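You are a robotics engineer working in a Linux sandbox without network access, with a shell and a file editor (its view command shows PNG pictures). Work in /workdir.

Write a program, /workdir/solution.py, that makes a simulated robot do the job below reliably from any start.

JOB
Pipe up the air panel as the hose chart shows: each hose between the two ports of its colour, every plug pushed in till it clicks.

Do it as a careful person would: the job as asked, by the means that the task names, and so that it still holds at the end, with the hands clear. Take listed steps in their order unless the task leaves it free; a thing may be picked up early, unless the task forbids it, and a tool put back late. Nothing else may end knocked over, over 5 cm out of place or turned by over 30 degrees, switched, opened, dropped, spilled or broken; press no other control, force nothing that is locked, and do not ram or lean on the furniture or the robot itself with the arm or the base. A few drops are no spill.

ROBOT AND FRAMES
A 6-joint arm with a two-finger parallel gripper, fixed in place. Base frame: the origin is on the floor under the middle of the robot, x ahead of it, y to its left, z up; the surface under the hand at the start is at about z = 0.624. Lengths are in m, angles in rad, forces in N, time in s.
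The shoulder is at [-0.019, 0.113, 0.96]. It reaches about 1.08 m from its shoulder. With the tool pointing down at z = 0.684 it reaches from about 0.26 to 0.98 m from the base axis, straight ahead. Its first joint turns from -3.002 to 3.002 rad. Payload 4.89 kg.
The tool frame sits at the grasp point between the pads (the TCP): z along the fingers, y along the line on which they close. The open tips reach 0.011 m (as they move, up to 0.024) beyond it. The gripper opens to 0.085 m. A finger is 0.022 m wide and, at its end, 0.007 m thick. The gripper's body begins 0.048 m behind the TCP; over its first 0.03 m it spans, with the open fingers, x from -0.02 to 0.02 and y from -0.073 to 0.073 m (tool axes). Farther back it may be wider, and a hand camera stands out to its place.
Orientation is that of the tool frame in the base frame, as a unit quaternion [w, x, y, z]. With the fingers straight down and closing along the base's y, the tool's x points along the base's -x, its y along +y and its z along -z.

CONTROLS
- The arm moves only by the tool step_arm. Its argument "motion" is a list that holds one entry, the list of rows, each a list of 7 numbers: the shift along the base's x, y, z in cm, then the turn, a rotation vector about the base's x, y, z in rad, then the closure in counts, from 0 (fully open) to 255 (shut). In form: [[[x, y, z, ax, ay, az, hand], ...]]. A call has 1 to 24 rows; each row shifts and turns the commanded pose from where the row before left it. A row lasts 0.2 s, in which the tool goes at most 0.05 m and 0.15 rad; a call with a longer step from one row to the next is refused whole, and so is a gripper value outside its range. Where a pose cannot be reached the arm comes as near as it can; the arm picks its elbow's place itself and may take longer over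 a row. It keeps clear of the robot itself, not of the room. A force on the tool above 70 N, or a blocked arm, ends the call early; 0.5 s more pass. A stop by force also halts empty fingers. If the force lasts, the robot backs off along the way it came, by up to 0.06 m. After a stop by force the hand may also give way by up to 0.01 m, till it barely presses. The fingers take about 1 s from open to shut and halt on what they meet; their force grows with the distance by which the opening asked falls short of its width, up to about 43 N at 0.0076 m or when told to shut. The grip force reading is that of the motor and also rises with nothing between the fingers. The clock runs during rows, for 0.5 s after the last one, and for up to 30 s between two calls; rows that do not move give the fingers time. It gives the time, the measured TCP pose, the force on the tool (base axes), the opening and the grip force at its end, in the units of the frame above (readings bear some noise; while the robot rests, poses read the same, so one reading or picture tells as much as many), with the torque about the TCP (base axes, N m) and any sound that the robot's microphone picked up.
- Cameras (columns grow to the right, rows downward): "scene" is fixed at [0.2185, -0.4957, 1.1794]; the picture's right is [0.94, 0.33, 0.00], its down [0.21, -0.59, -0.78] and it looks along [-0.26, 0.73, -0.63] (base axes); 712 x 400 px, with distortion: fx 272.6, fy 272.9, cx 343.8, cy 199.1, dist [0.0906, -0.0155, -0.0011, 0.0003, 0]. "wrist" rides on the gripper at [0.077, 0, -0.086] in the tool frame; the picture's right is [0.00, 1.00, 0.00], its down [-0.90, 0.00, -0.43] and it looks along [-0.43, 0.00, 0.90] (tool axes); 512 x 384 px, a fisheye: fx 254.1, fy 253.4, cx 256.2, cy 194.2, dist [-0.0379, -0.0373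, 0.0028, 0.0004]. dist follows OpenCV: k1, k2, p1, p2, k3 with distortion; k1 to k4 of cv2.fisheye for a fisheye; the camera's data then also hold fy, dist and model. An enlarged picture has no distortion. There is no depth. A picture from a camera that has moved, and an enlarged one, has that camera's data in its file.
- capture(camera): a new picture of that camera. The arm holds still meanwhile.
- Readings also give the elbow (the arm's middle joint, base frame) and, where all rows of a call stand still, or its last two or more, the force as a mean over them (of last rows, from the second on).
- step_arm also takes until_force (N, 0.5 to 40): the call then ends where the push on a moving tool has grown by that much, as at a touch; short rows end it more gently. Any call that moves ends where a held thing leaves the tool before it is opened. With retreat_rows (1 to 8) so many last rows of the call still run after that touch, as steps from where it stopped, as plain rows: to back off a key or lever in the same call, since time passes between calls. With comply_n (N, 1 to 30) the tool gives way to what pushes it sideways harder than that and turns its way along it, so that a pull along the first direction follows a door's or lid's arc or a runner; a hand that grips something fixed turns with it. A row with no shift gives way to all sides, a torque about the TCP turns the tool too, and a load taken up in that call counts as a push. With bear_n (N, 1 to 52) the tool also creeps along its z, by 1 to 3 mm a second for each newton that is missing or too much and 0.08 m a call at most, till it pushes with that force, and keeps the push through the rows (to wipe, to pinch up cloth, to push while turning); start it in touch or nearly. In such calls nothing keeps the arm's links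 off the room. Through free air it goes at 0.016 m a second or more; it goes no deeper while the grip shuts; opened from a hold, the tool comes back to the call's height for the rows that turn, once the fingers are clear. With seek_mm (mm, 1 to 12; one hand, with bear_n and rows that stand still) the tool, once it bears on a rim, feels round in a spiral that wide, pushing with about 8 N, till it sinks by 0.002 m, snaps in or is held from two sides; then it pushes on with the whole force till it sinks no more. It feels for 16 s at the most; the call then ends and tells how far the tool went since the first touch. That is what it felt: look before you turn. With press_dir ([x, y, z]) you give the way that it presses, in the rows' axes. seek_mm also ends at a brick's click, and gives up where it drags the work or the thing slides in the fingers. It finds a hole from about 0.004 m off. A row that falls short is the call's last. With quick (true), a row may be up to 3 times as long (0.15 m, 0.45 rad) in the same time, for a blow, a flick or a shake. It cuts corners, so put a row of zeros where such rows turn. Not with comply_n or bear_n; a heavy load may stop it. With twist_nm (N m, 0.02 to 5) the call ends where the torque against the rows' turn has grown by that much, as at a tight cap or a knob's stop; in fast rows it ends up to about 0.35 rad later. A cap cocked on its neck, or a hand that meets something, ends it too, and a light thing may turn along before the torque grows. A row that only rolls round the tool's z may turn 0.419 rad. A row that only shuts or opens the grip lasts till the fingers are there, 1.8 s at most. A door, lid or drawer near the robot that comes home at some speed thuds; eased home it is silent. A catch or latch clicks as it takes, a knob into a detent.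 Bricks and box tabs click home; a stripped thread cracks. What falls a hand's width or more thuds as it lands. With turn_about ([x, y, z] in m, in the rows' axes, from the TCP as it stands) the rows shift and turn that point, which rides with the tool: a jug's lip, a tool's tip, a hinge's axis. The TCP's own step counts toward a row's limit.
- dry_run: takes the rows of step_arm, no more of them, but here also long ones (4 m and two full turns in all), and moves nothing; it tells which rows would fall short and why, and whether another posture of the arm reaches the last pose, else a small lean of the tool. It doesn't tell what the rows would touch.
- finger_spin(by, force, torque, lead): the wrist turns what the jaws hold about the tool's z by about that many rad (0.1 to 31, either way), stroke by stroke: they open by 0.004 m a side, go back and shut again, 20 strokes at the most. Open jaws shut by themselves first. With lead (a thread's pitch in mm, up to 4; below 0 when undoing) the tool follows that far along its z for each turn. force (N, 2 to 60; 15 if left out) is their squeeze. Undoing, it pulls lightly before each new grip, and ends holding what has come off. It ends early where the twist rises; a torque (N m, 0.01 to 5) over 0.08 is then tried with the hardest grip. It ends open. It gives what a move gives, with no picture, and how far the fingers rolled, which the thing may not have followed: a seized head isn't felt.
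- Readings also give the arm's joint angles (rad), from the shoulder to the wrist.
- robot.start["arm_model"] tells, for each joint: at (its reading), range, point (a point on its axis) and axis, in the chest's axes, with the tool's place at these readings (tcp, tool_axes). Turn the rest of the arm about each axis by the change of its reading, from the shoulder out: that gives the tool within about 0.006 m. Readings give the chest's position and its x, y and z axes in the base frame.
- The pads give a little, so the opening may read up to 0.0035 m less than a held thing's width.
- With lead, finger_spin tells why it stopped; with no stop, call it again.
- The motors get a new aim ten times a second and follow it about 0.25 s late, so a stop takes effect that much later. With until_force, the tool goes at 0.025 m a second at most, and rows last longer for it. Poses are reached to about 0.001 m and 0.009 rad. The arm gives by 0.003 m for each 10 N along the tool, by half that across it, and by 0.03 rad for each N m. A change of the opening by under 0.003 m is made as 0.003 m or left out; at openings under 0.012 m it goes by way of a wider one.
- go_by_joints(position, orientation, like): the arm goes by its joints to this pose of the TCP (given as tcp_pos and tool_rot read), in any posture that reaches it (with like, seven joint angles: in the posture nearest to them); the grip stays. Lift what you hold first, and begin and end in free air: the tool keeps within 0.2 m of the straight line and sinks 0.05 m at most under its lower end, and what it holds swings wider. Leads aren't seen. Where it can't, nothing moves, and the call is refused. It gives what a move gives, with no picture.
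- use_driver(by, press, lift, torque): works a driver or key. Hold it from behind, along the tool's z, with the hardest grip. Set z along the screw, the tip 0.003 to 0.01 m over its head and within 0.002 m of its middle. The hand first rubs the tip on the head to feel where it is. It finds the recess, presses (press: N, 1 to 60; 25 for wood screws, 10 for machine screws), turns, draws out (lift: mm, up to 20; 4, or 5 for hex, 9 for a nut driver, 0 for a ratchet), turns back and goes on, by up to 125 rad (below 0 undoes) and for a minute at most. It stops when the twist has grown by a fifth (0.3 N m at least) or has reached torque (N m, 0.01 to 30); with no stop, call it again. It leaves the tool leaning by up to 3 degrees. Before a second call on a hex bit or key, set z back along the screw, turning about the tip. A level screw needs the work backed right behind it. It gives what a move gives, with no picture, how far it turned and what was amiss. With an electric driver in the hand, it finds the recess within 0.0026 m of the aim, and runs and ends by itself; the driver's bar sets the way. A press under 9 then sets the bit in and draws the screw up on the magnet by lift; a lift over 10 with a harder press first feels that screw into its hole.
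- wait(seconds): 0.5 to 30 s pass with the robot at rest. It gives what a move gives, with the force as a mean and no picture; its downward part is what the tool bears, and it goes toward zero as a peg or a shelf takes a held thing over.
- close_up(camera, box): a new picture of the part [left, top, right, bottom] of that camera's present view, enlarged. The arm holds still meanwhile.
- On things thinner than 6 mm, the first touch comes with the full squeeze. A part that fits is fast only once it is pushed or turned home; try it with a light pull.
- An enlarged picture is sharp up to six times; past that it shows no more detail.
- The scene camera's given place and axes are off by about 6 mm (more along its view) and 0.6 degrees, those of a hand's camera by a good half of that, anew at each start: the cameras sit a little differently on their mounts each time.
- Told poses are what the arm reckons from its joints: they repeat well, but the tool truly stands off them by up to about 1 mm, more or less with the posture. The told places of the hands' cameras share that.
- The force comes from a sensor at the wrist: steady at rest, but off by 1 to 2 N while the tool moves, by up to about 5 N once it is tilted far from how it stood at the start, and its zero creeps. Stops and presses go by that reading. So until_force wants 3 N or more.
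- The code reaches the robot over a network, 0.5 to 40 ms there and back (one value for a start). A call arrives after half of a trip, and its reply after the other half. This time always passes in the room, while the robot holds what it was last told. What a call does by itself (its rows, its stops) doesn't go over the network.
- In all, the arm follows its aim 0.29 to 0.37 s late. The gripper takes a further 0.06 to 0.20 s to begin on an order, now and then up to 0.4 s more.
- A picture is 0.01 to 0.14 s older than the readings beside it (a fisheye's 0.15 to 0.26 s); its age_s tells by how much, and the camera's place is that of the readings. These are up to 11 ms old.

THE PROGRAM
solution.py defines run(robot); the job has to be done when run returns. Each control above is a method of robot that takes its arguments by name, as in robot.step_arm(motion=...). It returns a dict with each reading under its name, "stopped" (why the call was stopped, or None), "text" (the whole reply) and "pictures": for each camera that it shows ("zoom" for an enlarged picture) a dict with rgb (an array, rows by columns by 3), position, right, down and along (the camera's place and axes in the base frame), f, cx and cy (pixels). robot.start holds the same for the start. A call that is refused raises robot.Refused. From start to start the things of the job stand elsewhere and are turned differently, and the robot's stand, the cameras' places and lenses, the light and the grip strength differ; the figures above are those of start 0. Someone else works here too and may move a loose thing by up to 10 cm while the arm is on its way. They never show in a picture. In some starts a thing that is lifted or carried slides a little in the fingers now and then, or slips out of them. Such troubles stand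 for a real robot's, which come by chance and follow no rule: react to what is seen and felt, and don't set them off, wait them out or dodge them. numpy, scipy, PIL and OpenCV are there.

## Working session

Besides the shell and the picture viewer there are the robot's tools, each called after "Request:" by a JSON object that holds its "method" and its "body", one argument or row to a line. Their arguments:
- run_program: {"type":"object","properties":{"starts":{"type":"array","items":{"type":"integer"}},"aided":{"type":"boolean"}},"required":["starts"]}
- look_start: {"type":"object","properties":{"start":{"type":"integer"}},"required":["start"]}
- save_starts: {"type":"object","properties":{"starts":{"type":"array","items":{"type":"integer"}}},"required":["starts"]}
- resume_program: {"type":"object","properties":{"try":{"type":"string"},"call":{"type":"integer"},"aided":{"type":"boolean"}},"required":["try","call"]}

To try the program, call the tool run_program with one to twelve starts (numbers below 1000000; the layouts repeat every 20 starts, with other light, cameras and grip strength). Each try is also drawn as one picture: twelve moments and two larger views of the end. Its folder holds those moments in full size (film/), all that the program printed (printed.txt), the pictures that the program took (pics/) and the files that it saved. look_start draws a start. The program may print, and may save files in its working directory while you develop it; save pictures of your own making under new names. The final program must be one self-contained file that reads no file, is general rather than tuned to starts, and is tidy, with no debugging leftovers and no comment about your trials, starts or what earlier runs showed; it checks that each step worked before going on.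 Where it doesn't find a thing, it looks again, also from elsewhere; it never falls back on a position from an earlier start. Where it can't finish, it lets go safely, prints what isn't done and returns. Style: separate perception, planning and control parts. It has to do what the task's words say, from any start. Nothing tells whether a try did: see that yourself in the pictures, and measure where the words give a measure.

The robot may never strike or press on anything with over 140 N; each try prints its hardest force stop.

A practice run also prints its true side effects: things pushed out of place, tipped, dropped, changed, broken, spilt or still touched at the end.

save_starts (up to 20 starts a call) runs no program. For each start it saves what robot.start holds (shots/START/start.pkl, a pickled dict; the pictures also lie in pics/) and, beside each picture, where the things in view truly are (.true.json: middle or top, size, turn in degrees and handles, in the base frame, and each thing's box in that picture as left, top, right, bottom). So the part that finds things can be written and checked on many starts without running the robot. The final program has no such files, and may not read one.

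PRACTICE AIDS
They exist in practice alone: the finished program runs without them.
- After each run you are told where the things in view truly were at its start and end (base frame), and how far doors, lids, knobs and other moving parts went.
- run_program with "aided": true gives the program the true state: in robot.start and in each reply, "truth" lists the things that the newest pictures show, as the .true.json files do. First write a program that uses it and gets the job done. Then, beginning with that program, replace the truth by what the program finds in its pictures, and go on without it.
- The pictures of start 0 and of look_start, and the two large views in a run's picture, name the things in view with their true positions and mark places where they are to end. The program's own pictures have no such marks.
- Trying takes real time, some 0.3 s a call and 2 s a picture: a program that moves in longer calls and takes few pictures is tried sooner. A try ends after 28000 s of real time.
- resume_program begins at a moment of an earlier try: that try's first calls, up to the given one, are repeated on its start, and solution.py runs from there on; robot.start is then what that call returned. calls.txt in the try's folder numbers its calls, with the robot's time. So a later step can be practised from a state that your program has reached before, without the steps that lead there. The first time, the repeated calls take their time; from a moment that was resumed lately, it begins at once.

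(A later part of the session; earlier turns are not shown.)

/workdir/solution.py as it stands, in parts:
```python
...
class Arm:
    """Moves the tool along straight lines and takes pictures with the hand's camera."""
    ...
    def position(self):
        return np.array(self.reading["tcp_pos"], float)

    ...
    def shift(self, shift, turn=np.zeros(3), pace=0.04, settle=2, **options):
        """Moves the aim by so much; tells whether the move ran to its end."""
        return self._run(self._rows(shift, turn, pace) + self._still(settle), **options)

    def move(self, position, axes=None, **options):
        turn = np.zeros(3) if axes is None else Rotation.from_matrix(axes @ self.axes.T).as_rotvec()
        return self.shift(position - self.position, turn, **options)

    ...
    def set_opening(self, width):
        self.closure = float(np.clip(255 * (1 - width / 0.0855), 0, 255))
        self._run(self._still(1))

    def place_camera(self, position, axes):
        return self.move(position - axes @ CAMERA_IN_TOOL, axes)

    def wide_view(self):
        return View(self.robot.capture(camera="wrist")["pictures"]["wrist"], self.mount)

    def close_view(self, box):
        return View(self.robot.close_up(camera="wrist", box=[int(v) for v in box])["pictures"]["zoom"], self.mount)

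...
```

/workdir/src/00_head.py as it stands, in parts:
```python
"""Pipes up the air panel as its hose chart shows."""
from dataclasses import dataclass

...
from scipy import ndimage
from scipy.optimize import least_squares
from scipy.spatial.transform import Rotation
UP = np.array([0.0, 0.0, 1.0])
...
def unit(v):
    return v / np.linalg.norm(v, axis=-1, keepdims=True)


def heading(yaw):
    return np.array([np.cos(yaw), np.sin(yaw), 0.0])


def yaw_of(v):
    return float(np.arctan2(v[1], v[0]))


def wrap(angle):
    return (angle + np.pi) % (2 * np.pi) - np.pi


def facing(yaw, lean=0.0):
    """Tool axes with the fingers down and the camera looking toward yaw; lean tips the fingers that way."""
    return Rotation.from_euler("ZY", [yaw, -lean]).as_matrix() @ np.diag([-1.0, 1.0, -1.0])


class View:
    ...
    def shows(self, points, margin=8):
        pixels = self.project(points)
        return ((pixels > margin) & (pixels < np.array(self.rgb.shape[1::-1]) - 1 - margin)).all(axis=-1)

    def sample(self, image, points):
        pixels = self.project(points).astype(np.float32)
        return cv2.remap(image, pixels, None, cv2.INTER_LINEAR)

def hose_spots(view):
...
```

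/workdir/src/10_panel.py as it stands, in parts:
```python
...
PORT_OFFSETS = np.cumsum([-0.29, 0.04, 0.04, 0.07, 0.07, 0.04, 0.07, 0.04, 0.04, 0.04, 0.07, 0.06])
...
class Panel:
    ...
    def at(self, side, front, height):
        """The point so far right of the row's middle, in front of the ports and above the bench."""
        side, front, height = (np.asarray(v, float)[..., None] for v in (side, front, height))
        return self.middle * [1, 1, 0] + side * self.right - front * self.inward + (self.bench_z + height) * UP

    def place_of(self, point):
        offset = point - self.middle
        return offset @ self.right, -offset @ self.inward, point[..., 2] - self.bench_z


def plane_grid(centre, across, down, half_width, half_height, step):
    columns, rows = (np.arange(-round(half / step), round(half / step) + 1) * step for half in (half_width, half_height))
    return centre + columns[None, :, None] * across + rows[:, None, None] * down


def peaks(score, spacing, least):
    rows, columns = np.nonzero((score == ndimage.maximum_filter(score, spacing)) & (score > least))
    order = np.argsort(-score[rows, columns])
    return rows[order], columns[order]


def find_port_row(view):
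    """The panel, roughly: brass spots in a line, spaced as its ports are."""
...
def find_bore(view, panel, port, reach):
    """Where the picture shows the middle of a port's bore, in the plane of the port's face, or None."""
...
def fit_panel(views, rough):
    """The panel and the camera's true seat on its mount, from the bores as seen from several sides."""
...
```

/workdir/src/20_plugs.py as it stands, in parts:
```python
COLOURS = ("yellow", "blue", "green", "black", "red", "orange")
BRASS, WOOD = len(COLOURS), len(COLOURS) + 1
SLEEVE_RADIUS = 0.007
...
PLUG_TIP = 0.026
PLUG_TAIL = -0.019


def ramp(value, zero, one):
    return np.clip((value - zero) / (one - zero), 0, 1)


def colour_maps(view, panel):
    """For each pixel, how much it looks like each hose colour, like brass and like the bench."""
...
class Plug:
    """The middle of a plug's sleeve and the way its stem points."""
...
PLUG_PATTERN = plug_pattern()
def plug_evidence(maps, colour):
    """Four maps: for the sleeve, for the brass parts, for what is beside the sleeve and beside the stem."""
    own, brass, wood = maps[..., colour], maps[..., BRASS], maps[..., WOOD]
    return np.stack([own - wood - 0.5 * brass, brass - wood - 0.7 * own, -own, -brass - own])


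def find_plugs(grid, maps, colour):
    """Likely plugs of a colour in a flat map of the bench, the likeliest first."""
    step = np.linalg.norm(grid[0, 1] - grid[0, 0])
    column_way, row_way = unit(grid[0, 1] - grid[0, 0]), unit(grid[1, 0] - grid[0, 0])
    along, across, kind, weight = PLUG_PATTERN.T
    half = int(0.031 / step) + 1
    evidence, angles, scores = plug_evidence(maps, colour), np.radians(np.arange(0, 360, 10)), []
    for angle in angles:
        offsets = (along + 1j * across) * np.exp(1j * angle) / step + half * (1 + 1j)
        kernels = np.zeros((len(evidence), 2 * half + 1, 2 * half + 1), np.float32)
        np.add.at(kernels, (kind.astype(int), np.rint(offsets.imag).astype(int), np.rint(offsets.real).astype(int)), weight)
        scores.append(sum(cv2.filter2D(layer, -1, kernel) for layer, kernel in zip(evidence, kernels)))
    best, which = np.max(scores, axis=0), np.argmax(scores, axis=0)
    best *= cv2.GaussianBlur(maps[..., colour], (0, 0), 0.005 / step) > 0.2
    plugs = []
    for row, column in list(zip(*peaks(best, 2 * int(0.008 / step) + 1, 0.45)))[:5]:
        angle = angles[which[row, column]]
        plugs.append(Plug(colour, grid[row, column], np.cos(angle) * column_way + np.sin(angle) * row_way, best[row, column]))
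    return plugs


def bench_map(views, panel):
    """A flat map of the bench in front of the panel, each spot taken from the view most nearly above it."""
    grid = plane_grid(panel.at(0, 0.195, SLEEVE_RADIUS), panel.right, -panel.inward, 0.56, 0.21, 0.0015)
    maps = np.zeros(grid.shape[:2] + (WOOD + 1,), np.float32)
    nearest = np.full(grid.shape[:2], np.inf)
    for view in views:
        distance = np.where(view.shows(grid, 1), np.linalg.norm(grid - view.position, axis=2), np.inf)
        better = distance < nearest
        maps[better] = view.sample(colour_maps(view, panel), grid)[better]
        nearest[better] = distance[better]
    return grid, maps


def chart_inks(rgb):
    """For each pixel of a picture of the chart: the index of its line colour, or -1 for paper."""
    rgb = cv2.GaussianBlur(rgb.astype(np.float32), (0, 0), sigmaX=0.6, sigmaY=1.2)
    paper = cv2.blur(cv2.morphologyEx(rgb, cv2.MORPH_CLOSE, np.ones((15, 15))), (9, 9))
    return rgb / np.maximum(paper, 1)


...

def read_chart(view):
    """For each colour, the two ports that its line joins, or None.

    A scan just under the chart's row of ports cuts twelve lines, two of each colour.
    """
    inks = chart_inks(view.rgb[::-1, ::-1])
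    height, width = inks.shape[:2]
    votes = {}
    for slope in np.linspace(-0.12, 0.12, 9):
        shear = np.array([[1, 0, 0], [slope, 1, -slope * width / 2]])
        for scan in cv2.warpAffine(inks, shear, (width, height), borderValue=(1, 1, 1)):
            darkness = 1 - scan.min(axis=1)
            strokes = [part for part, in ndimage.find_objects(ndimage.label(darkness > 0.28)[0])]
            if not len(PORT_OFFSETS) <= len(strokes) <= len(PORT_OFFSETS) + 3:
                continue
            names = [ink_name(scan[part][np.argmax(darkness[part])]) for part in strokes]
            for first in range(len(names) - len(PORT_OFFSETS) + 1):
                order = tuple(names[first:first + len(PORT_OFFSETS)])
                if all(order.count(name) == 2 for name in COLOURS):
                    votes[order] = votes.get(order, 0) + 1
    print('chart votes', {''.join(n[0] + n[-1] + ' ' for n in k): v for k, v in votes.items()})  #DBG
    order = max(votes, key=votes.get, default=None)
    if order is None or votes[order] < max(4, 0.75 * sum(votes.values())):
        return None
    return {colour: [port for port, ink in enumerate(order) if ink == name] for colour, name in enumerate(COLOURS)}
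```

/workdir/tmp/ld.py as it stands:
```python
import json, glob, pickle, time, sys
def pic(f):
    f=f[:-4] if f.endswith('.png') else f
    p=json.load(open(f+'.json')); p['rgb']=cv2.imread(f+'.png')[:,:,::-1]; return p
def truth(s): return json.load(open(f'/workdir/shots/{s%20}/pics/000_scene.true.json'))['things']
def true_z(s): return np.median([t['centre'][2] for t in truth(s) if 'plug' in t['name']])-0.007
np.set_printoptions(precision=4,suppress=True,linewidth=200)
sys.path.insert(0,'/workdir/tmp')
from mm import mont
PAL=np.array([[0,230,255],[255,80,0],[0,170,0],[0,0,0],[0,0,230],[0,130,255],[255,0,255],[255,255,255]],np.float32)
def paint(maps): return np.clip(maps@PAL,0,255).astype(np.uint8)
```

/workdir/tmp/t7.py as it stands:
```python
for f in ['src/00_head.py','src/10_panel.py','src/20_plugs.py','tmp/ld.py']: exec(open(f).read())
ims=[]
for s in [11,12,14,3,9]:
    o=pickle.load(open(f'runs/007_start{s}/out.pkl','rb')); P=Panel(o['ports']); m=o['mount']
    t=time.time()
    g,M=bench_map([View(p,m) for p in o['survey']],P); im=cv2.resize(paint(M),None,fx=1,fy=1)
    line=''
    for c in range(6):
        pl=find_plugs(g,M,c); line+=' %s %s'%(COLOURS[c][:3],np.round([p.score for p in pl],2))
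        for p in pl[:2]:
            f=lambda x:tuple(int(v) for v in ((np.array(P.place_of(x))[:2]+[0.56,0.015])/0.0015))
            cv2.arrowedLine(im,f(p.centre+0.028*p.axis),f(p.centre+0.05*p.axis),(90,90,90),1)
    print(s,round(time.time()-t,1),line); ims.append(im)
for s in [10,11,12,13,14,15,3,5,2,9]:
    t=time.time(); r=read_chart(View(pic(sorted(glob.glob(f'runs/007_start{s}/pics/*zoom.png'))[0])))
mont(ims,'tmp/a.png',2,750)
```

View /workdir/tmp/a.png

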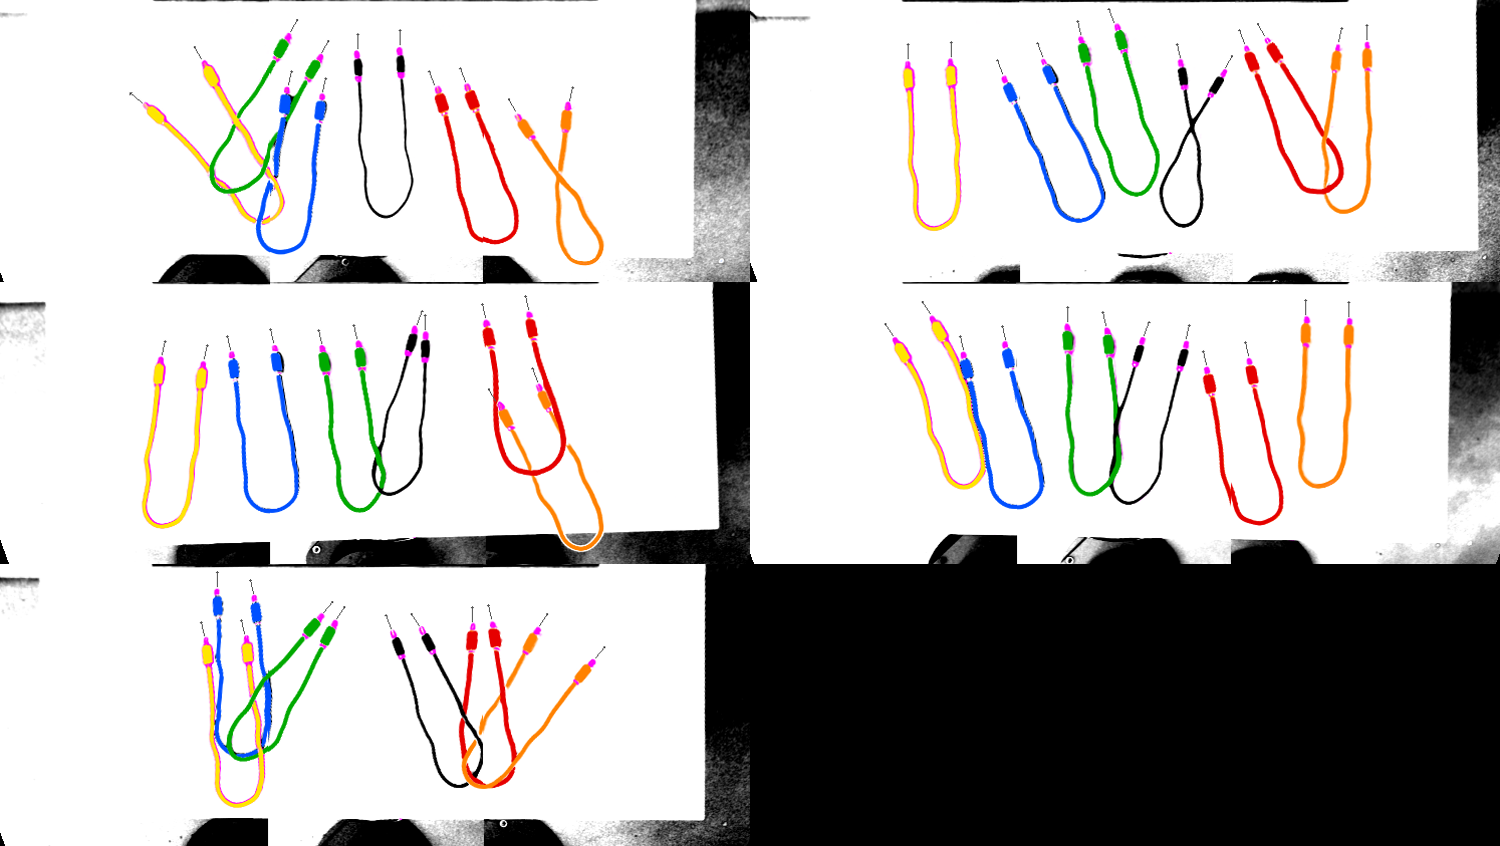

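```bash
cd /workdir; python3 - <<'E'
s=open('/workdir/src/20_plugs.py').read()
i=s.index('def chart_inks')
chart=s[i:]; s=s[:i].rstrip()+'\n'
chart=chart.replace('''                if all(order.count(name) == 2 for name in COLOURS):
''','''                places = [(part.start + part.stop) / 2 for part in strokes[first:first + len(order)]]
                if all(order.count(name) == 2 for name in COLOURS) and spaced_like_ports(places):
''').replace('''def read_chart''','''def spaced_like_ports(places):
    return np.abs(np.polyval(np.polyfit(places, PORT_OFFSETS, 2), places) - PORT_OFFSETS).max() < 0.008


def read_chart''').replace('"""For each pixel of a picture of the chart: the index of its line colour, or -1 for paper."""','"""A picture of the chart with its paper made white."""')
open('/workdir/src/15_chart.py','w').write('\n\n'+chart)
old=s[s.index('def find_plugs'):s.index('def bench_map')]
new='''def find_plugs(grid, maps, colour):
    """Likely plugs of a colour in a flat map of the bench, the likeliest first."""
    step = np.linalg.norm(grid[0, 1] - grid[0, 0])
    column_way, row_way = unit(grid[0, 1] - grid[0, 0]), unit(grid[1, 0] - grid[0, 0])
    own, wood = (cv2.GaussianBlur(maps[..., layer], (0, 0), 0.004 / step) for layer in (colour, WOOD))
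    brass_near = cv2.dilate(maps[..., BRASS], np.ones((int(0.05 / step),) * 2)) > 0.4
    rows, columns = np.nonzero((own > 0.25) & (wood < 0.4) & brass_near)
    along, across, kind, weight = PLUG_PATTERN.T
    pad = int(0.035 / step)
    evidence = np.pad(plug_evidence(maps, colour), ((0, 0), (pad, pad), (pad, pad)))
    starts = np.ravel_multi_index((0, rows, columns), evidence.shape)
    best, best_angle = np.zeros(grid.shape[:2]), np.zeros(grid.shape[:2])
    for angle in np.radians(np.arange(0, 360, 10)):
        offsets = np.rint((along + 1j * across) * np.exp(1j * angle) / step + pad * (1 + 1j))
        cells = np.ravel_multi_index(np.array([kind, offsets.imag, offsets.real]).astype(int), evidence.shape)
        cells, which = np.unique(cells, return_inverse=True)
        score = evidence.take(starts[:, None] + cells) @ np.bincount(which, weight).astype(np.float32)
        better = score > best[rows, columns]
        best[rows[better], columns[better]] = score[better]
        best_angle[rows[better], columns[better]] = angle
    return [Plug(colour, grid[cell], np.cos(best_angle[cell]) * column_way + np.sin(best_angle[cell]) * row_way, best[cell])
            for cell in zip(*peaks(best, 2 * int(0.008 / step) + 1, 0.3))][:4]


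'''
s=s.replace(old,new)
s+='''

def plug_match(plug, views, evidences):
    """How well a plug in this pose agrees with the pictures."""
    along, across, kind, weight = PLUG_PATTERN.T
    total = 0.0
    for view, evidence in zip(views, evidences):
        side = unit(np.cross(plug.axis, view.position - plug.centre))
        points = plug.centre + np.outer(along, plug.axis) + np.outer(across, side)
        total += view.sample(evidence, points[None])[0, np.arange(len(points)), kind.astype(int)] @ weight
    return total / len(views)


def refine_plug(plug, views, maps):
    """A plug's pose in space, from close views."""
    evidences = [cv2.GaussianBlur(np.dstack(plug_evidence(layers, plug.colour)), (0, 0), 1.0) for layers in maps]

    def posed(values):
        axis = heading(yaw_of(plug.axis) + 0.05 * values[3]) + np.tan(0.05 * values[4]) * UP
        return Plug(plug.colour, plug.centre + values[:3] / 1000, unit(axis))

    def mismatch(values):
        return -plug_match(posed(values), views, evidences)

    sight = np.mean([view.position for view in views], axis=0) - plug.centre
    start = min((np.array([*(sight / sight[2] * rise), 0, 0]) for rise in range(0, 48, 4)), key=mismatch)
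    simplex = start + np.vstack([np.zeros(5), 2 * np.eye(5)])
    fit = minimize(mismatch, start, method="Nelder-Mead", options=dict(initial_simplex=simplex, xatol=0.03, fatol=1e-4))
    return replace(posed(fit.x), score=-fit.fun)


def locate_plug(expected, views, maps, panel):
    """The plug near an expected one as close views show it, or None."""
    found = []
    for height in (SLEEVE_RADIUS, 0.022, 0.037):
        centre = np.array([*expected.centre[:2], panel.bench_z + height])
        grid = plane_grid(centre, panel.right, -panel.inward, 0.06, 0.06, 0.0015)
        blend = np.mean([view.sample(layers, grid) for view, layers in zip(views, maps)], axis=0)
        found += [plug for plug in find_plugs(grid, blend, expected.colour) if np.linalg.norm(plug.centre - centre) < 0.03]
    if not found:
        return None
    likeliest = max(found, key=lambda plug: plug.score - 25 * np.linalg.norm((plug.centre - expected.centre)[:2]))
    return refine_plug(likeliest, views, maps)


def solid_points(centre, views, maps, panel):
    """Points round a place where every view shows a hose or a plug, and the colour of each."""
    layer = plane_grid(np.array([*centre[:2], panel.bench_z]), panel.right, -panel.inward, 0.1, 0.1, VOXEL)
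    grid = np.concatenate([layer + height * UP for height in np.arange(0.003, 0.056, 0.004)])
    seen = np.array([view.sample(layers, grid) * view.shows(grid, 1)[..., None] for view, layers in zip(views, maps)])
    votes = seen[..., :WOOD].sum(axis=0)
    solid = (seen[..., WOOD].max(axis=0) < 0.4) & (votes.max(axis=2) > 1.5) & (panel.place_of(grid)[1] > 0)
    return grid[solid], votes.argmax(axis=2)[solid]
'''
s=s.replace("PLUG_TAIL = -0.019\n","PLUG_TAIL = -0.019\nHOSE_RADIUS = 0.003\nVOXEL = 0.001\n")
open('/workdir/src/20_plugs.py','w').write(s)
h=open('/workdir/src/00_head.py').read().replace("import dataclass","import dataclass, replace").replace("import least_squares","import least_squares, minimize")
open('/workdir/src/00_head.py','w').write(h)
E
cat > src/40_plan.py <<'E'

FINGER_HALF_WIDTH = 0.011
FINGER_THICKNESS = 0.007
FINGER_REACH = 0.024
TIP_CLEARANCE = 0.001
GRIP_DEPTH = FINGER_REACH + TIP_CLEARANCE - SLEEVE_RADIUS
GRIP_BEHIND = 0.002


@dataclass
class Grasp:
    """Where the open fingers come down, and how much is in their way there."""
    point: np.ndarray
    axis: np.ndarray
    opening: float
    sideways: float
    cost: float


def fit_fingers(point, axis, radius, obstacles):
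    """The opening and sideways offset with which the fingers best straddle a round thing."""
    way = unit(axis * [1, 1, 0])
    offsets = obstacles - point
    along, across = offsets @ way, offsets @ np.cross(UP, way)
    near = (np.abs(along) < FINGER_HALF_WIDTH + 0.001) & (np.abs(across) < 0.04)
    across = np.unique(np.rint(np.column_stack([along[near], across[near]]) / VOXEL), axis=0)[:, 1] * VOXEL
    gaps, cost = np.arange(0.0015, 0.0061, 0.0005), 0.0
    chosen = []
    for side in (1, -1):
        outside = side * across[side * across >= 0] - (radius + gaps[:, None] + FINGER_THICKNESS)
        costs = (ramp(outside, 0.002, -0.003) ** 2).sum(axis=1) + ((0.006 - gaps) / 0.002) ** 2
        chosen.append(gaps[np.argmin(costs)])
        cost += costs.min()
    return Grasp(point, axis, 2 * radius + sum(chosen), (chosen[0] - chosen[1]) / 2, cost)


def others_than(plug, points, colours):
    offsets = points - plug.centre
    along, across = offsets @ unit(plug.axis * [1, 1, 0]), offsets @ plug.across
    own = np.isin(colours, (plug.colour, BRASS)) & (np.abs(across) < SLEEVE_RADIUS + 0.002) & (np.abs(along) < 0.032)
    return points[~own]


def sleeve_grasp(plug, points, colours):
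    obstacles = others_than(plug, points, colours)
    options = []
    for behind in GRIP_BEHIND + np.arange(0, 0.0061, 0.002):
        grasp = fit_fingers(plug.centre - behind * plug.axis, plug.axis, SLEEVE_RADIUS, obstacles)
        options.append(replace(grasp, cost=grasp.cost + (behind - GRIP_BEHIND) * 1000))
    return min(options, key=lambda grasp: grasp.cost)


def crowding(plug, grid, maps):
    offsets = grid - plug.centre
    along, across = np.abs(offsets @ plug.axis + GRIP_BEHIND), np.abs(offsets @ plug.across)
    beside = (along < 0.012) & (across < 0.017)
    foreign = 1 - maps[beside][:, WOOD] - (across[beside] < 0.010) * maps[beside][:, [plug.colour, BRASS]].sum(axis=1)
    return float((foreign > 0.6).mean())


def choose_step(plugs, open_ports, panel, grid, maps, setbacks):
    """The plug to take next and the port for it."""
    options = []
    for plug in plugs:
        ports = open_ports[plug.colour]
        side = panel.place_of(plug.centre)[0]
        port_sides = [panel.place_of(panel.ports[port])[0] for port in ports]
        mates = [panel.place_of(other.centre)[0] for other in plugs if other.colour == plug.colour and other is not plug]
        cost = 4 * ramp(crowding(plug, grid, maps), 0.02, 0.08) + 1.5 * setbacks[plug.colour] + 4 * ramp(plug.score, 0.6, 0.3)
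        port = ports[0]
        if len(ports) == 1:
            cost -= 3
        else:
            mate = mates[0] if mates else np.mean(port_sides)
            port = ports[0] if side < mate else ports[1]
            cost += 0.5 * ((side - mate) * (np.mean(port_sides) - (side + mate) / 2) < 0)
            for other in plugs:
                if other.colour != plug.colour:
                    cost += 0.7 * sum(ramp(abs(panel.place_of(other.centre)[0] - lane), 0.04, 0.02) for lane in port_sides)
        options.append((cost, plug, port))
    return min(options, key=lambda option: option[0])[1:]
E
cat > src/60_job.py <<'E'

TRAVEL_HEIGHT = 0.11
BORE_VIEWS = [(0, 0.22, 0.17, 0, 0.85), (-0.2, 0.2, 0.17, 0, 0.8), (-0.3, 0.10, 0.22, -0.7, 0.3), (-0.19, 0.11, 0.20, 0, 0.15), (-0.06, 0.10, 0.22, 0.7, 0.3), (0, 0.11, 0.20, 0, 0.15), (0.06, 0.10, 0.22, -0.7, 0.3), (0.19, 0.11, 0.20, 0, 0.15), (0.3, 0.10, 0.22, 0.7, 0.3), (0.2, 0.2, 0.17, 0, 0.8)]
CLEAR_BOX = (126, 0, 386, 225)
GRIP_BOX = (186, 180, 326, 335)
import pickle  #DBG
LOG = []  #DBG
def note(kind, **data):  #DBG
    LOG.append(kind)  #DBG
    flat = {k: ([x.picture for x in v] if k == 'views' else vars(v) if hasattr(v, '__dataclass_fields__') else v) for k, v in data.items()}  #DBG
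    pickle.dump(flat, open('n%03d_%s.pkl' % (len(LOG), kind), 'wb'))  #DBG
    return len(LOG)  #DBG


class Job:
    def __init__(self, robot):
        self.arm = Arm(robot)
        self.seated = set()
        self.setbacks = [0] * len(COLOURS)

    def find_panel(self):
        arm = self.arm
        middle = np.median(hose_spots(View(arm.robot.start["pictures"]["wrist"])), 0)
        yaw = yaw_of(middle)
        arm.move(middle - 0.10 * heading(yaw) + 0.22 * UP, facing(yaw, 0.7))
        rough = find_port_row(arm.wide_view())
        views = []
        for side, front, height, turn, lean in BORE_VIEWS:
            arm.place_camera(rough.at(side, front, height), facing(rough.yaw + turn, lean))
            views.append(arm.close_view((116, 80, 396, 235)))
        self.panel, arm.mount = fit_panel(views, rough)
        note('cal', ports=self.panel.ports, mount=arm.mount)  #DBG

    def read_chart(self):
        self.arm.place_camera(self.panel.at(0, 0.19, 0.30), facing(self.panel.yaw, 1.25))
        self.chart = read_chart(self.arm.close_view((156, 20, 356, 220)))

    def survey(self):
        views = []
        stations = (-0.33, 0, 0.33)
        for side in stations if self.panel.place_of(self.arm.position)[0] < 0 else stations[::-1]:
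            self.arm.place_camera(self.panel.at(side, 0.22, 0.40), facing(self.panel.yaw))
            views.append(self.arm.close_view(CLEAR_BOX))
        print('survey', note('survey', views=views))  #DBG
        return bench_map(views, self.panel)

    def close_look(self, expected):
        side, front, _ = self.panel.place_of(expected.centre)
        views = []
        for aside, back in ((0, 0.07), (-0.045, 0), (0.045, 0)):
            self.arm.place_camera(self.panel.at(side + aside, max(front + 0.01, 0.06) + back, 0.21), facing(self.panel.yaw))
            views.append(self.arm.close_view(CLEAR_BOX))
        maps = [colour_maps(view, self.panel) for view in views]
        plug = locate_plug(expected, views, maps, self.panel)
        print('   look', note('look', views=views, expected=expected, plug=plug))  #DBG
        return plug, solid_points(expected.centre, views, maps, self.panel)

    def truth(self, colour, near):  #DBG
        if not self.arm.robot.start.get('truth'): return None  #DBG
        T = self.arm.robot.capture(camera='wrist')['truth']  #DBG
        T = [t for t in (T['things'] if isinstance(T, dict) else T) if t['name'] == COLOURS[colour] + ' plug']  #DBG
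        return min(T, key=lambda t: np.linalg.norm(t['centre'] - near), default=None)  #DBG

    def pick(self, plug, grasp):
        arm, panel = self.arm, self.panel
        axes = facing(yaw_of(grasp.axis))
        target = grasp.point + GRIP_DEPTH * UP
        beside = target + grasp.sideways * axes[:, 1]
        arm.closure = 255 * (1 - grasp.opening / 0.0855)
        arm.move(np.array([*beside[:2], panel.bench_z + TRAVEL_HEIGHT]), axes)
        arm.move(beside + 0.045 * UP)
        arm.move(beside - 0.005 * UP, pace=0.003, until_force=5, settle=0)
        print('   touch at', np.round((arm.position - beside) * 1000, 1), 'height %.1f' % (1000 * (arm.position[2] - panel.bench_z)), 'w', arm.width)  #DBG
        arm.move(np.array([*target[:2], max(arm.position[2] + TIP_CLEARANCE, target[2] - 0.001)]), pace=0.003)
        arm.set_opening(0)
        print('   shut', arm.width, 'height %.1f' % (1000 * (arm.position[2] - panel.bench_z)), arm.force)  #DBG
        self.held = (plug.centre - arm.position) @ arm.axes * [1, 0, 1]
        return 0.011 < arm.width < 0.016

    def plug_in(self, plug, port):
        arm, panel = self.arm, self.panel
        arm.move(np.array([*arm.position[:2], panel.bench_z + TRAVEL_HEIGHT]), pace=0.01, until_force=8)
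        side = panel.place_of(panel.ports[port])[0]
        axes = facing(panel.yaw)
        note('held', views=[arm.close_view(GRIP_BOX)], position=arm.position, axes=arm.axes, held=self.held, colour=plug.colour, port=port, truth=self.truth(plug.colour, arm.position))  #DBG
        arm.move(panel.at(side, 0.10, TRAVEL_HEIGHT), axes, pace=0.03, until_force=8)
        print('   carried', arm.force, arm.width)  #DBG
        tip = self.held - [PLUG_TIP, 0, 0]
        at_face = panel.ports[port] - axes @ tip
        arm.move(at_face - 0.017 * panel.inward + 0.02 * UP, axes, pace=0.015, settle=0)
        arm.move(at_face - 0.017 * panel.inward, axes, pace=0.01)
        view = arm.close_view(GRIP_BOX)
        n = note('held', views=[view], position=arm.position, axes=arm.axes, held=self.held, colour=plug.colour, port=port, truth=self.truth(plug.colour, arm.position))  #DBG
        bore = find_bore(view, panel, panel.ports[port], 0.004)
        print('   held', n, 'bore off', None if bore is None else np.round(np.array([panel.right, UP]) @ (bore - panel.ports[port]) * 1000, 1))  #DBG
        zero = arm.force
        arm.sounds.clear()
        for aside, rise in ((0, 0), (0, 2), (0, -2), (2, 0), (-2, 0), (0, 4), (0, -4)):
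            aim = at_face + (aside * panel.right + rise * UP) / 1000
            arm.move(aim - 0.004 * panel.inward, pace=0.005)
            arm.move(aim + 0.005 * panel.inward, pace=0.002)
            depth = (arm.position - at_face) @ panel.inward
            print('   try', aside, rise, 'depth %.1f' % (depth * 1000), np.round(np.array([panel.right, panel.inward, UP]) @ (arm.force - zero), 1))  #DBG
            if depth > 0.003:
                break
            arm.shift(-0.009 * panel.inward, pace=0.005)
        else:
            return False
        arm.shift(0.011 * panel.inward, pace=0.002)
        while True:
            push = (zero - arm.force) @ panel.inward
            print('   push', np.round(np.array([panel.right, panel.inward, UP]) @ (arm.position - at_face) * 1000, 1), np.round(np.array([panel.right, panel.inward, UP]) @ (arm.force - zero), 1))  #DBG
            if arm.sounds or push > 32:
                break
            arm.shift(0.0015 * panel.inward, pace=0.001)
        arm.shift(-push * 0.0003 * panel.inward, settle=0)
        return bool(arm.sounds)

    def let_go(self):
        self.arm.set_opening(0.024)
        self.arm.move(np.array([*self.arm.position[:2], self.panel.bench_z + TRAVEL_HEIGHT]), pace=0.015, settle=0)
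        self.arm.closure = 0.0

    def run(self):
        self.find_panel()
        self.read_chart()
        for _ in range(20):
            open_ports = {colour: [port for port in ports if port not in self.seated] for colour, ports in self.chart.items()}
            grid, maps = self.survey()
            if len(self.seated) == 12:
                break
            plugs = []
            for colour, ports in open_ports.items():
                found = [plug for plug in (find_plugs(grid, maps, colour) if ports else [])
                         if all(np.linalg.norm((plug.centre - self.panel.ports[port])[:2]) > 0.03 for port in self.chart[colour] if port in self.seated)]
                plugs += found[:len(ports)]
            plug, port = choose_step(plugs, open_ports, self.panel, grid, maps, self.setbacks)
            print('STEP', COLOURS[plug.colour], 'to', port, 'from', np.round(self.panel.place_of(plug.centre), 3), 'turn %d' % np.degrees(wrap(yaw_of(plug.axis) - self.panel.yaw)), 'score %.2f crowd %.2f' % (plug.score, crowding(plug, grid, maps)), self.arm.reading['clock'])  #DBG
            colour = plug.colour
            plug, solids = self.close_look(plug)
            self.setbacks[colour] += 1
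            if plug is None:
                continue
            grasp = sleeve_grasp(plug, *solids)
            t = self.truth(colour, plug.centre)  #DBG
            print('   plug h %.1f pitch %.1f score %.2f' % (1000 * (plug.centre[2] - self.panel.bench_z), np.degrees(np.arcsin(plug.axis[2])), plug.score), 'open %.1f side %.1f cost %.1f' % (grasp.opening * 1000, grasp.sideways * 1000, grasp.cost), t and (np.round(np.array([plug.axis, plug.across, UP]) @ (plug.centre + 0.0065 * plug.axis - t['centre']) * 1000, 1), t['tilt'], round((np.degrees(yaw_of(plug.axis)) - t['yaw']) % 180 - 90, 1)))  #DBG
            if grasp.cost > 25:
                continue
            if self.pick(plug, grasp) and self.plug_in(plug, port):
                self.seated.add(port)
                self.setbacks[colour] = 0
            self.let_go()
        print('seated', len(self.seated))


def run(robot):
    Job(robot).run()
E
cat > build.sh <<'E'
#!/bin/bash
cd /workdir; cat src/[0-9]*.py > solution.py; python3 -m py_compile solution.py
E
chmod +x build.sh; ./build.sh; sed -i "s#\['src/00_head.py','src/10_panel.py','src/20_plugs.py','tmp/ld.py'\]#['solution.py','tmp/ld.py']#" tmp/t7.py; python3 tmp/t7.py
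```

```text
11 0.3  yel [0.88 0.68] blu [0.88 0.86] gre [1.2  1.16] bla [0.86 0.85] red [1.11 0.92] ora [1.11 0.93]
12 0.2  yel [1.29 1.17] blu [0.85 0.67] gre [1.16 1.  ] bla [1.18 0.93] red [0.89 0.84] ora [1.11 0.83]
14 0.3  yel [1.09 1.08] blu [0.87 0.87] gre [1.16 1.13] bla [1.34 1.  ] red [1.13 1.09] ora [1.03 0.83]
3 0.3  yel [1.13 1.13] blu [0.95 0.78] gre [1.23 1.04] bla [0.85 0.79] red [1.16 1.05] ora [1.15 1.13]
9 0.3  yel [1.23 1.12] blu [0.88 0.79] gre [1.25 1.16] bla [1.11 0.93] red [1.03 0.96] ora [1.28 1.19]
chart votes {'bk oe be bk oe yw be yw rd gn rd gn ': 73}
chart votes {'bk oe be bk oe yw be yw rd gn rd gn ': 76}
chart votes {'bk oe be bk oe yw be yw rd gn rd gn ': 64}
chart votes {'bk oe be bk oe yw be yw rd gn rd gn ': 71}
chart votes {'bk oe be bk oe yw be yw rd gn rd gn ': 70}
chart votes {'bk oe be bk oe yw be yw rd gn rd gn ': 64}
chart votes {'bk oe be bk oe yw be yw rd gn rd gn ': 66}
chart votes {'bk oe be bk oe yw be yw rd gn rd gn ': 70}
chart votes {'bk oe be bk oe yw be yw rd gn rd gn ': 68}
chart votes {'bk oe be bk oe yw be yw rd gn rd gn ': 62}
```

```bash
cd /workdir && cat build.sh && wc -l src/*.py && cat src/00_head.py src/10_panel.py src/15_chart.py
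```

```text
#!/bin/bash
cd /workdir; cat src/[0-9]*.py > solution.py; python3 -m py_compile solution.py
   76 src/00_head.py
  112 src/10_panel.py
   47 src/15_chart.py
  165 src/20_plugs.py
   81 src/40_plan.py
   70 src/50_arm.py
  157 src/60_job.py
  708 total
"""Pipes up the air panel as its hose chart shows."""
from dataclasses import dataclass, replace

import cv2
import numpy as np
from scipy import ndimage
from scipy.optimize import least_squares, minimize
from scipy.spatial.transform import Rotation

UP = np.array([0.0, 0.0, 1.0])
BENCH_Z = 0.624

def unit(v):
    return v / np.linalg.norm(v, axis=-1, keepdims=True)


def heading(yaw):
    return np.array([np.cos(yaw), np.sin(yaw), 0.0])


def yaw_of(v):
    return float(np.arctan2(v[1], v[0]))


def wrap(angle):
    return (angle + np.pi) % (2 * np.pi) - np.pi


def facing(yaw, lean=0.0):
    """Tool axes with the fingers down and the camera looking toward yaw; lean tips the fingers that way."""
    return Rotation.from_euler("ZY", [yaw, -lean]).as_matrix() @ np.diag([-1.0, 1.0, -1.0])


class View:
    def __init__(self, picture, mount=np.zeros(6)):
        self.picture = picture
        self.rgb = np.ascontiguousarray(picture["rgb"])
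        told = Rotation.from_matrix(np.array([picture[k] for k in ("right", "down", "along")], float).T)
        self.position = np.asarray(picture["position"], float) + told.apply(mount[:3])
        self.axes = (told * Rotation.from_rotvec(mount[3:])).as_matrix()
        self.focal = np.array([picture["f"], picture.get("fy", picture["f"])], float)
        self.centre = np.array([picture["cx"], picture["cy"]], float)
        self.fisheye = np.asarray(picture["dist"], float) if picture.get("model") == "fisheye" else None

    def project(self, points):
        local = (np.asarray(points) - self.position) @ self.axes
        if self.fisheye is None:
            return local[..., :2] / np.maximum(local[..., 2:], 1e-3) * self.focal + self.centre
        off_axis = np.linalg.norm(local[..., :2], axis=-1, keepdims=True) + 1e-9
        angle = np.minimum(np.arctan2(off_axis, local[..., 2:]), 1.4)
        radius = angle * np.polyval([*self.fisheye[::-1], 1.0], angle ** 2)
        return local[..., :2] / off_axis * radius * self.focal + self.centre

    def rays(self, pixels):
        flat = (np.asarray(pixels, float) - self.centre) / self.focal
        if self.fisheye is not None:
            flat = cv2.fisheye.undistortPoints(flat.reshape(-1, 1, 2), np.eye(3), self.fisheye).reshape(flat.shape)
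        return unit(np.concatenate([flat, np.ones_like(flat[..., :1])], axis=-1) @ self.axes.T)

    def shows(self, points, margin=8):
        pixels = self.project(points)
        return ((pixels > margin) & (pixels < np.array(self.rgb.shape[1::-1]) - 1 - margin)).all(axis=-1)

    def sample(self, image, points):
        pixels = self.project(points).astype(np.float32)
        return cv2.remap(image, pixels, None, cv2.INTER_LINEAR)

def hose_spots(view):
    x, y = np.meshgrid(*[np.arange(-0.7, 0.7, 0.003)] * 2)
    grid = np.dstack([x + view.position[0], y + view.position[1], np.full_like(x, BENCH_Z)])
    top = view.sample(view.rgb, grid)
    ground = cv2.medianBlur(top, 15).astype(np.float32) + 1
    r, g, b = np.moveaxis(ground, 2, 0)
    wood = (r > 70) & (g < 0.98 * r) & (g > 0.6 * r) & (b < 0.92 * g) & (b > 0.4 * r)
    wood = ndimage.binary_erosion(wood, iterations=7)
    return grid[wood & (np.abs(top / ground - 1).max(axis=2) > 0.4)]

PORT_HEIGHT = 0.045
PORT_OFFSETS = np.cumsum([-0.29, 0.04, 0.04, 0.07, 0.07, 0.04, 0.07, 0.04, 0.04, 0.04, 0.07, 0.06])
BORE_RADIUS = 0.0041
FITTING_DEPTH = 0.012


@dataclass
class Panel:
    """The row of ports, from left to right as the robot sees it."""
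    ports: np.ndarray

    def __post_init__(self):
        self.middle = (self.ports[0] + self.ports[-1]) / 2
        self.right = unit((PORT_OFFSETS - PORT_OFFSETS.mean()) @ self.ports * [1, 1, 0])
        self.inward = np.cross(UP, self.right)
        self.yaw = yaw_of(self.inward)
        self.bench_z = self.ports[:, 2].mean() - PORT_HEIGHT

    def at(self, side, front, height):
        """The point so far right of the row's middle, in front of the ports and above the bench."""
        side, front, height = (np.asarray(v, float)[..., None] for v in (side, front, height))
        return self.middle * [1, 1, 0] + side * self.right - front * self.inward + (self.bench_z + height) * UP

    def place_of(self, point):
        offset = point - self.middle
        return offset @ self.right, -offset @ self.inward, point[..., 2] - self.bench_z


def plane_grid(centre, across, down, half_width, half_height, step):
    columns, rows = (np.arange(-round(half / step), round(half / step) + 1) * step for half in (half_width, half_height))
    return centre + columns[None, :, None] * across + rows[:, None, None] * down


def peaks(score, spacing, least):
    rows, columns = np.nonzero((score == ndimage.maximum_filter(score, spacing)) & (score > least))
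    order = np.argsort(-score[rows, columns])
    return rows[order], columns[order]


def find_port_row(view):
    """The panel, roughly: brass spots in a line, spaced as its ports are."""
    below = np.array([*view.position[:2], BENCH_Z + PORT_HEIGHT])
    grid = plane_grid(below, heading(0), heading(np.pi / 2), 0.7, 0.7, 0.003)
    r, g, b = np.moveaxis(view.sample(view.rgb, grid).astype(np.float32), 2, 0)
    brass = (np.minimum(r, g) - b) / (r + 25)
    spot = cv2.GaussianBlur(brass, (0, 0), 1.8)
    spot -= cv2.morphologyEx(spot, cv2.MORPH_OPEN, np.ones((13, 13)))
    rows, columns = peaks(spot, 7, 0.05)
    spots = grid[rows[:250], columns[:250]]
    best_score, best = 0, None
    for first, last in ((0, 11), (1, 9), (3, 10), (2, 8)):
        spans = (spots[None] - spots[:, None]) / (PORT_OFFSETS[last] - PORT_OFFSETS[first])
        leftmost, rightmost = np.nonzero((np.abs(np.linalg.norm(spans, axis=2) - 1) < 0.1)
                                         & (np.cross(spans, spots[:, None] - below)[..., 2] > 0.05))
        for i, j in zip(leftmost, rightmost):
            row = spots[i] + np.outer(PORT_OFFSETS - PORT_OFFSETS[first], spans[i, j])
            miss = np.linalg.norm(row[:, None] - spots, axis=2).min(axis=1)
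            score = np.clip(1 - (miss / 0.011) ** 2, 0, 1).sum()
            if score > best_score:
                best_score, best = score, view.position + (row - view.position) / np.linalg.norm(spans[i, j])
    print('row score', best_score, len(spots))  #DBG
    return Panel(best - FITTING_DEPTH * Panel(best).inward) if best_score > 7.5 else None


def find_bore(view, panel, port, reach):
    """Where the picture shows the middle of a port's bore, in the plane of the port's face, or None."""
    step, half = 0.0002, 0.006
    grid = plane_grid(port, panel.right, UP, reach + half, reach + half, step)
    r, g, b = np.moveaxis(view.sample(view.rgb, grid).astype(np.float32), 2, 0)
    radius = np.linalg.norm(plane_grid(0, panel.right, UP, half, half, step), axis=2)
    pattern = np.clip((radius - BORE_RADIUS) / 0.0006 + 0.5, 0, 1).astype(np.float32)
    face = (r + g) / 2 - b
    match = cv2.matchTemplate(face, pattern, cv2.TM_CCOEFF_NORMED)
    _, score, _, (column, row) = cv2.minMaxLoc(match)
    if score < 0.75 or not (0 < row < len(match) - 1 and 0 < column < len(match) - 1):
        return None
    shift = [(a - c) / (2 * (a - 2 * m + c))
             for a, m, c in (match[row, column - 1:column + 2], match[row - 1:row + 2, column])]
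    middle = len(match) // 2
    return port + step * ((column + shift[0] - middle) * panel.right + (row + shift[1] - middle) * UP)


def fit_panel(views, rough):
    """The panel and the camera's true seat on its mount, from the bores as seen from several sides."""
    panel, mount = rough, np.zeros(6)
    for reach in (0.018, 0.010, 0.004):
        sightings = []
        for view in (View(view.picture, mount) for view in views):
            bores = {i: find_bore(view, panel, port, reach) for i, port in enumerate(panel.ports) if view.shows(port)}
            seen = [i for i, bore in bores.items() if bore is not None]
            if seen:
                sightings.append((view.picture, seen, view.project([bores[i] for i in seen])))
        if sum(len(seen) for _, seen, _ in sightings) < 6:
            return None

        def row_of(values):
            return values[6:9] + np.outer(PORT_OFFSETS, heading(values[9]))

        def misses(values):
            errors = [values[:3] / 0.004, values[3:6] / 0.007]
            for picture, seen, pixels in sightings:
                view = View(picture, values[:6])
                errors.append(np.cross(view.rays(pixels), row_of(values)[seen] - view.position).ravel() / 0.0002)
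            return np.concatenate(errors)

        guess = np.concatenate([mount, panel.middle, [yaw_of(panel.right)]])
        fit = least_squares(misses, guess, loss="soft_l1", f_scale=2, x_scale=0.001)
        panel, mount = Panel(row_of(fit.x)), fit.x[:6]
    print('fit', [len(s[1]) for s in sightings], 'rms mm %.2f' % (0.2 * np.sqrt(np.mean(fit.fun[6:] ** 2) * 3)), np.round(mount * 1000, 1), 'bench %.4f' % panel.bench_z)  #DBG
    agreeing = np.linalg.norm(fit.fun[6:].reshape(-1, 3), axis=1) < 4
    return (panel, mount) if agreeing.sum() >= 3 * len(views) else None


def chart_inks(rgb):
    """A picture of the chart with its paper made white."""
    rgb = cv2.GaussianBlur(rgb.astype(np.float32), (0, 0), sigmaX=0.6, sigmaY=1.2)
    paper = cv2.blur(cv2.morphologyEx(rgb, cv2.MORPH_CLOSE, np.ones((15, 15))), (9, 9))
    return rgb / np.maximum(paper, 1)


def ink_name(ink):
    hue, saturation, value = cv2.cvtColor(ink.reshape(1, 1, 3), cv2.COLOR_RGB2HSV)[0, 0]
    if saturation * value < 0.13:
        return "black" if value < 0.7 else None
    names = ("red", "orange", "yellow", "green", "blue", "red")
    return names[np.searchsorted([11, 35, 80, 180, 290], hue)]


def spaced_like_ports(places):
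    return np.abs(np.polyval(np.polyfit(places, PORT_OFFSETS, 2), places) - PORT_OFFSETS).max() < 0.008


def read_chart(view):
    """For each colour, the two ports that its line joins, or None.

    A scan just under the chart's row of ports cuts twelve lines, two of each colour.
    """
    inks = chart_inks(view.rgb[::-1, ::-1])
    height, width = inks.shape[:2]
    votes = {}
    for slope in np.linspace(-0.12, 0.12, 9):
        shear = np.array([[1, 0, 0], [slope, 1, -slope * width / 2]])
        for scan in cv2.warpAffine(inks, shear, (width, height), borderValue=(1, 1, 1)):
            darkness = 1 - scan.min(axis=1)
            strokes = [part for part, in ndimage.find_objects(ndimage.label(darkness > 0.28)[0])]
            if not len(PORT_OFFSETS) <= len(strokes) <= len(PORT_OFFSETS) + 3:
                continue
            names = [ink_name(scan[part][np.argmax(darkness[part])]) for part in strokes]
            for first in range(len(names) - len(PORT_OFFSETS) + 1):
                order = tuple(names[first:first + len(PORT_OFFSETS)])
                places = [(part.start + part.stop) / 2 for part in strokes[first:first + len(order)]]
                if all(order.count(name) == 2 for name in COLOURS) and spaced_like_ports(places):
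                    votes[order] = votes.get(order, 0) + 1
    print('chart votes', {''.join(n[0] + n[-1] + ' ' for n in k): v for k, v in votes.items()})  #DBG
    order = max(votes, key=votes.get, default=None)
    if order is None or votes[order] < max(4, 0.75 * sum(votes.values())):
        return None
    return {colour: [port for port, ink in enumerate(order) if ink == name] for colour, name in enumerate(COLOURS)}
```

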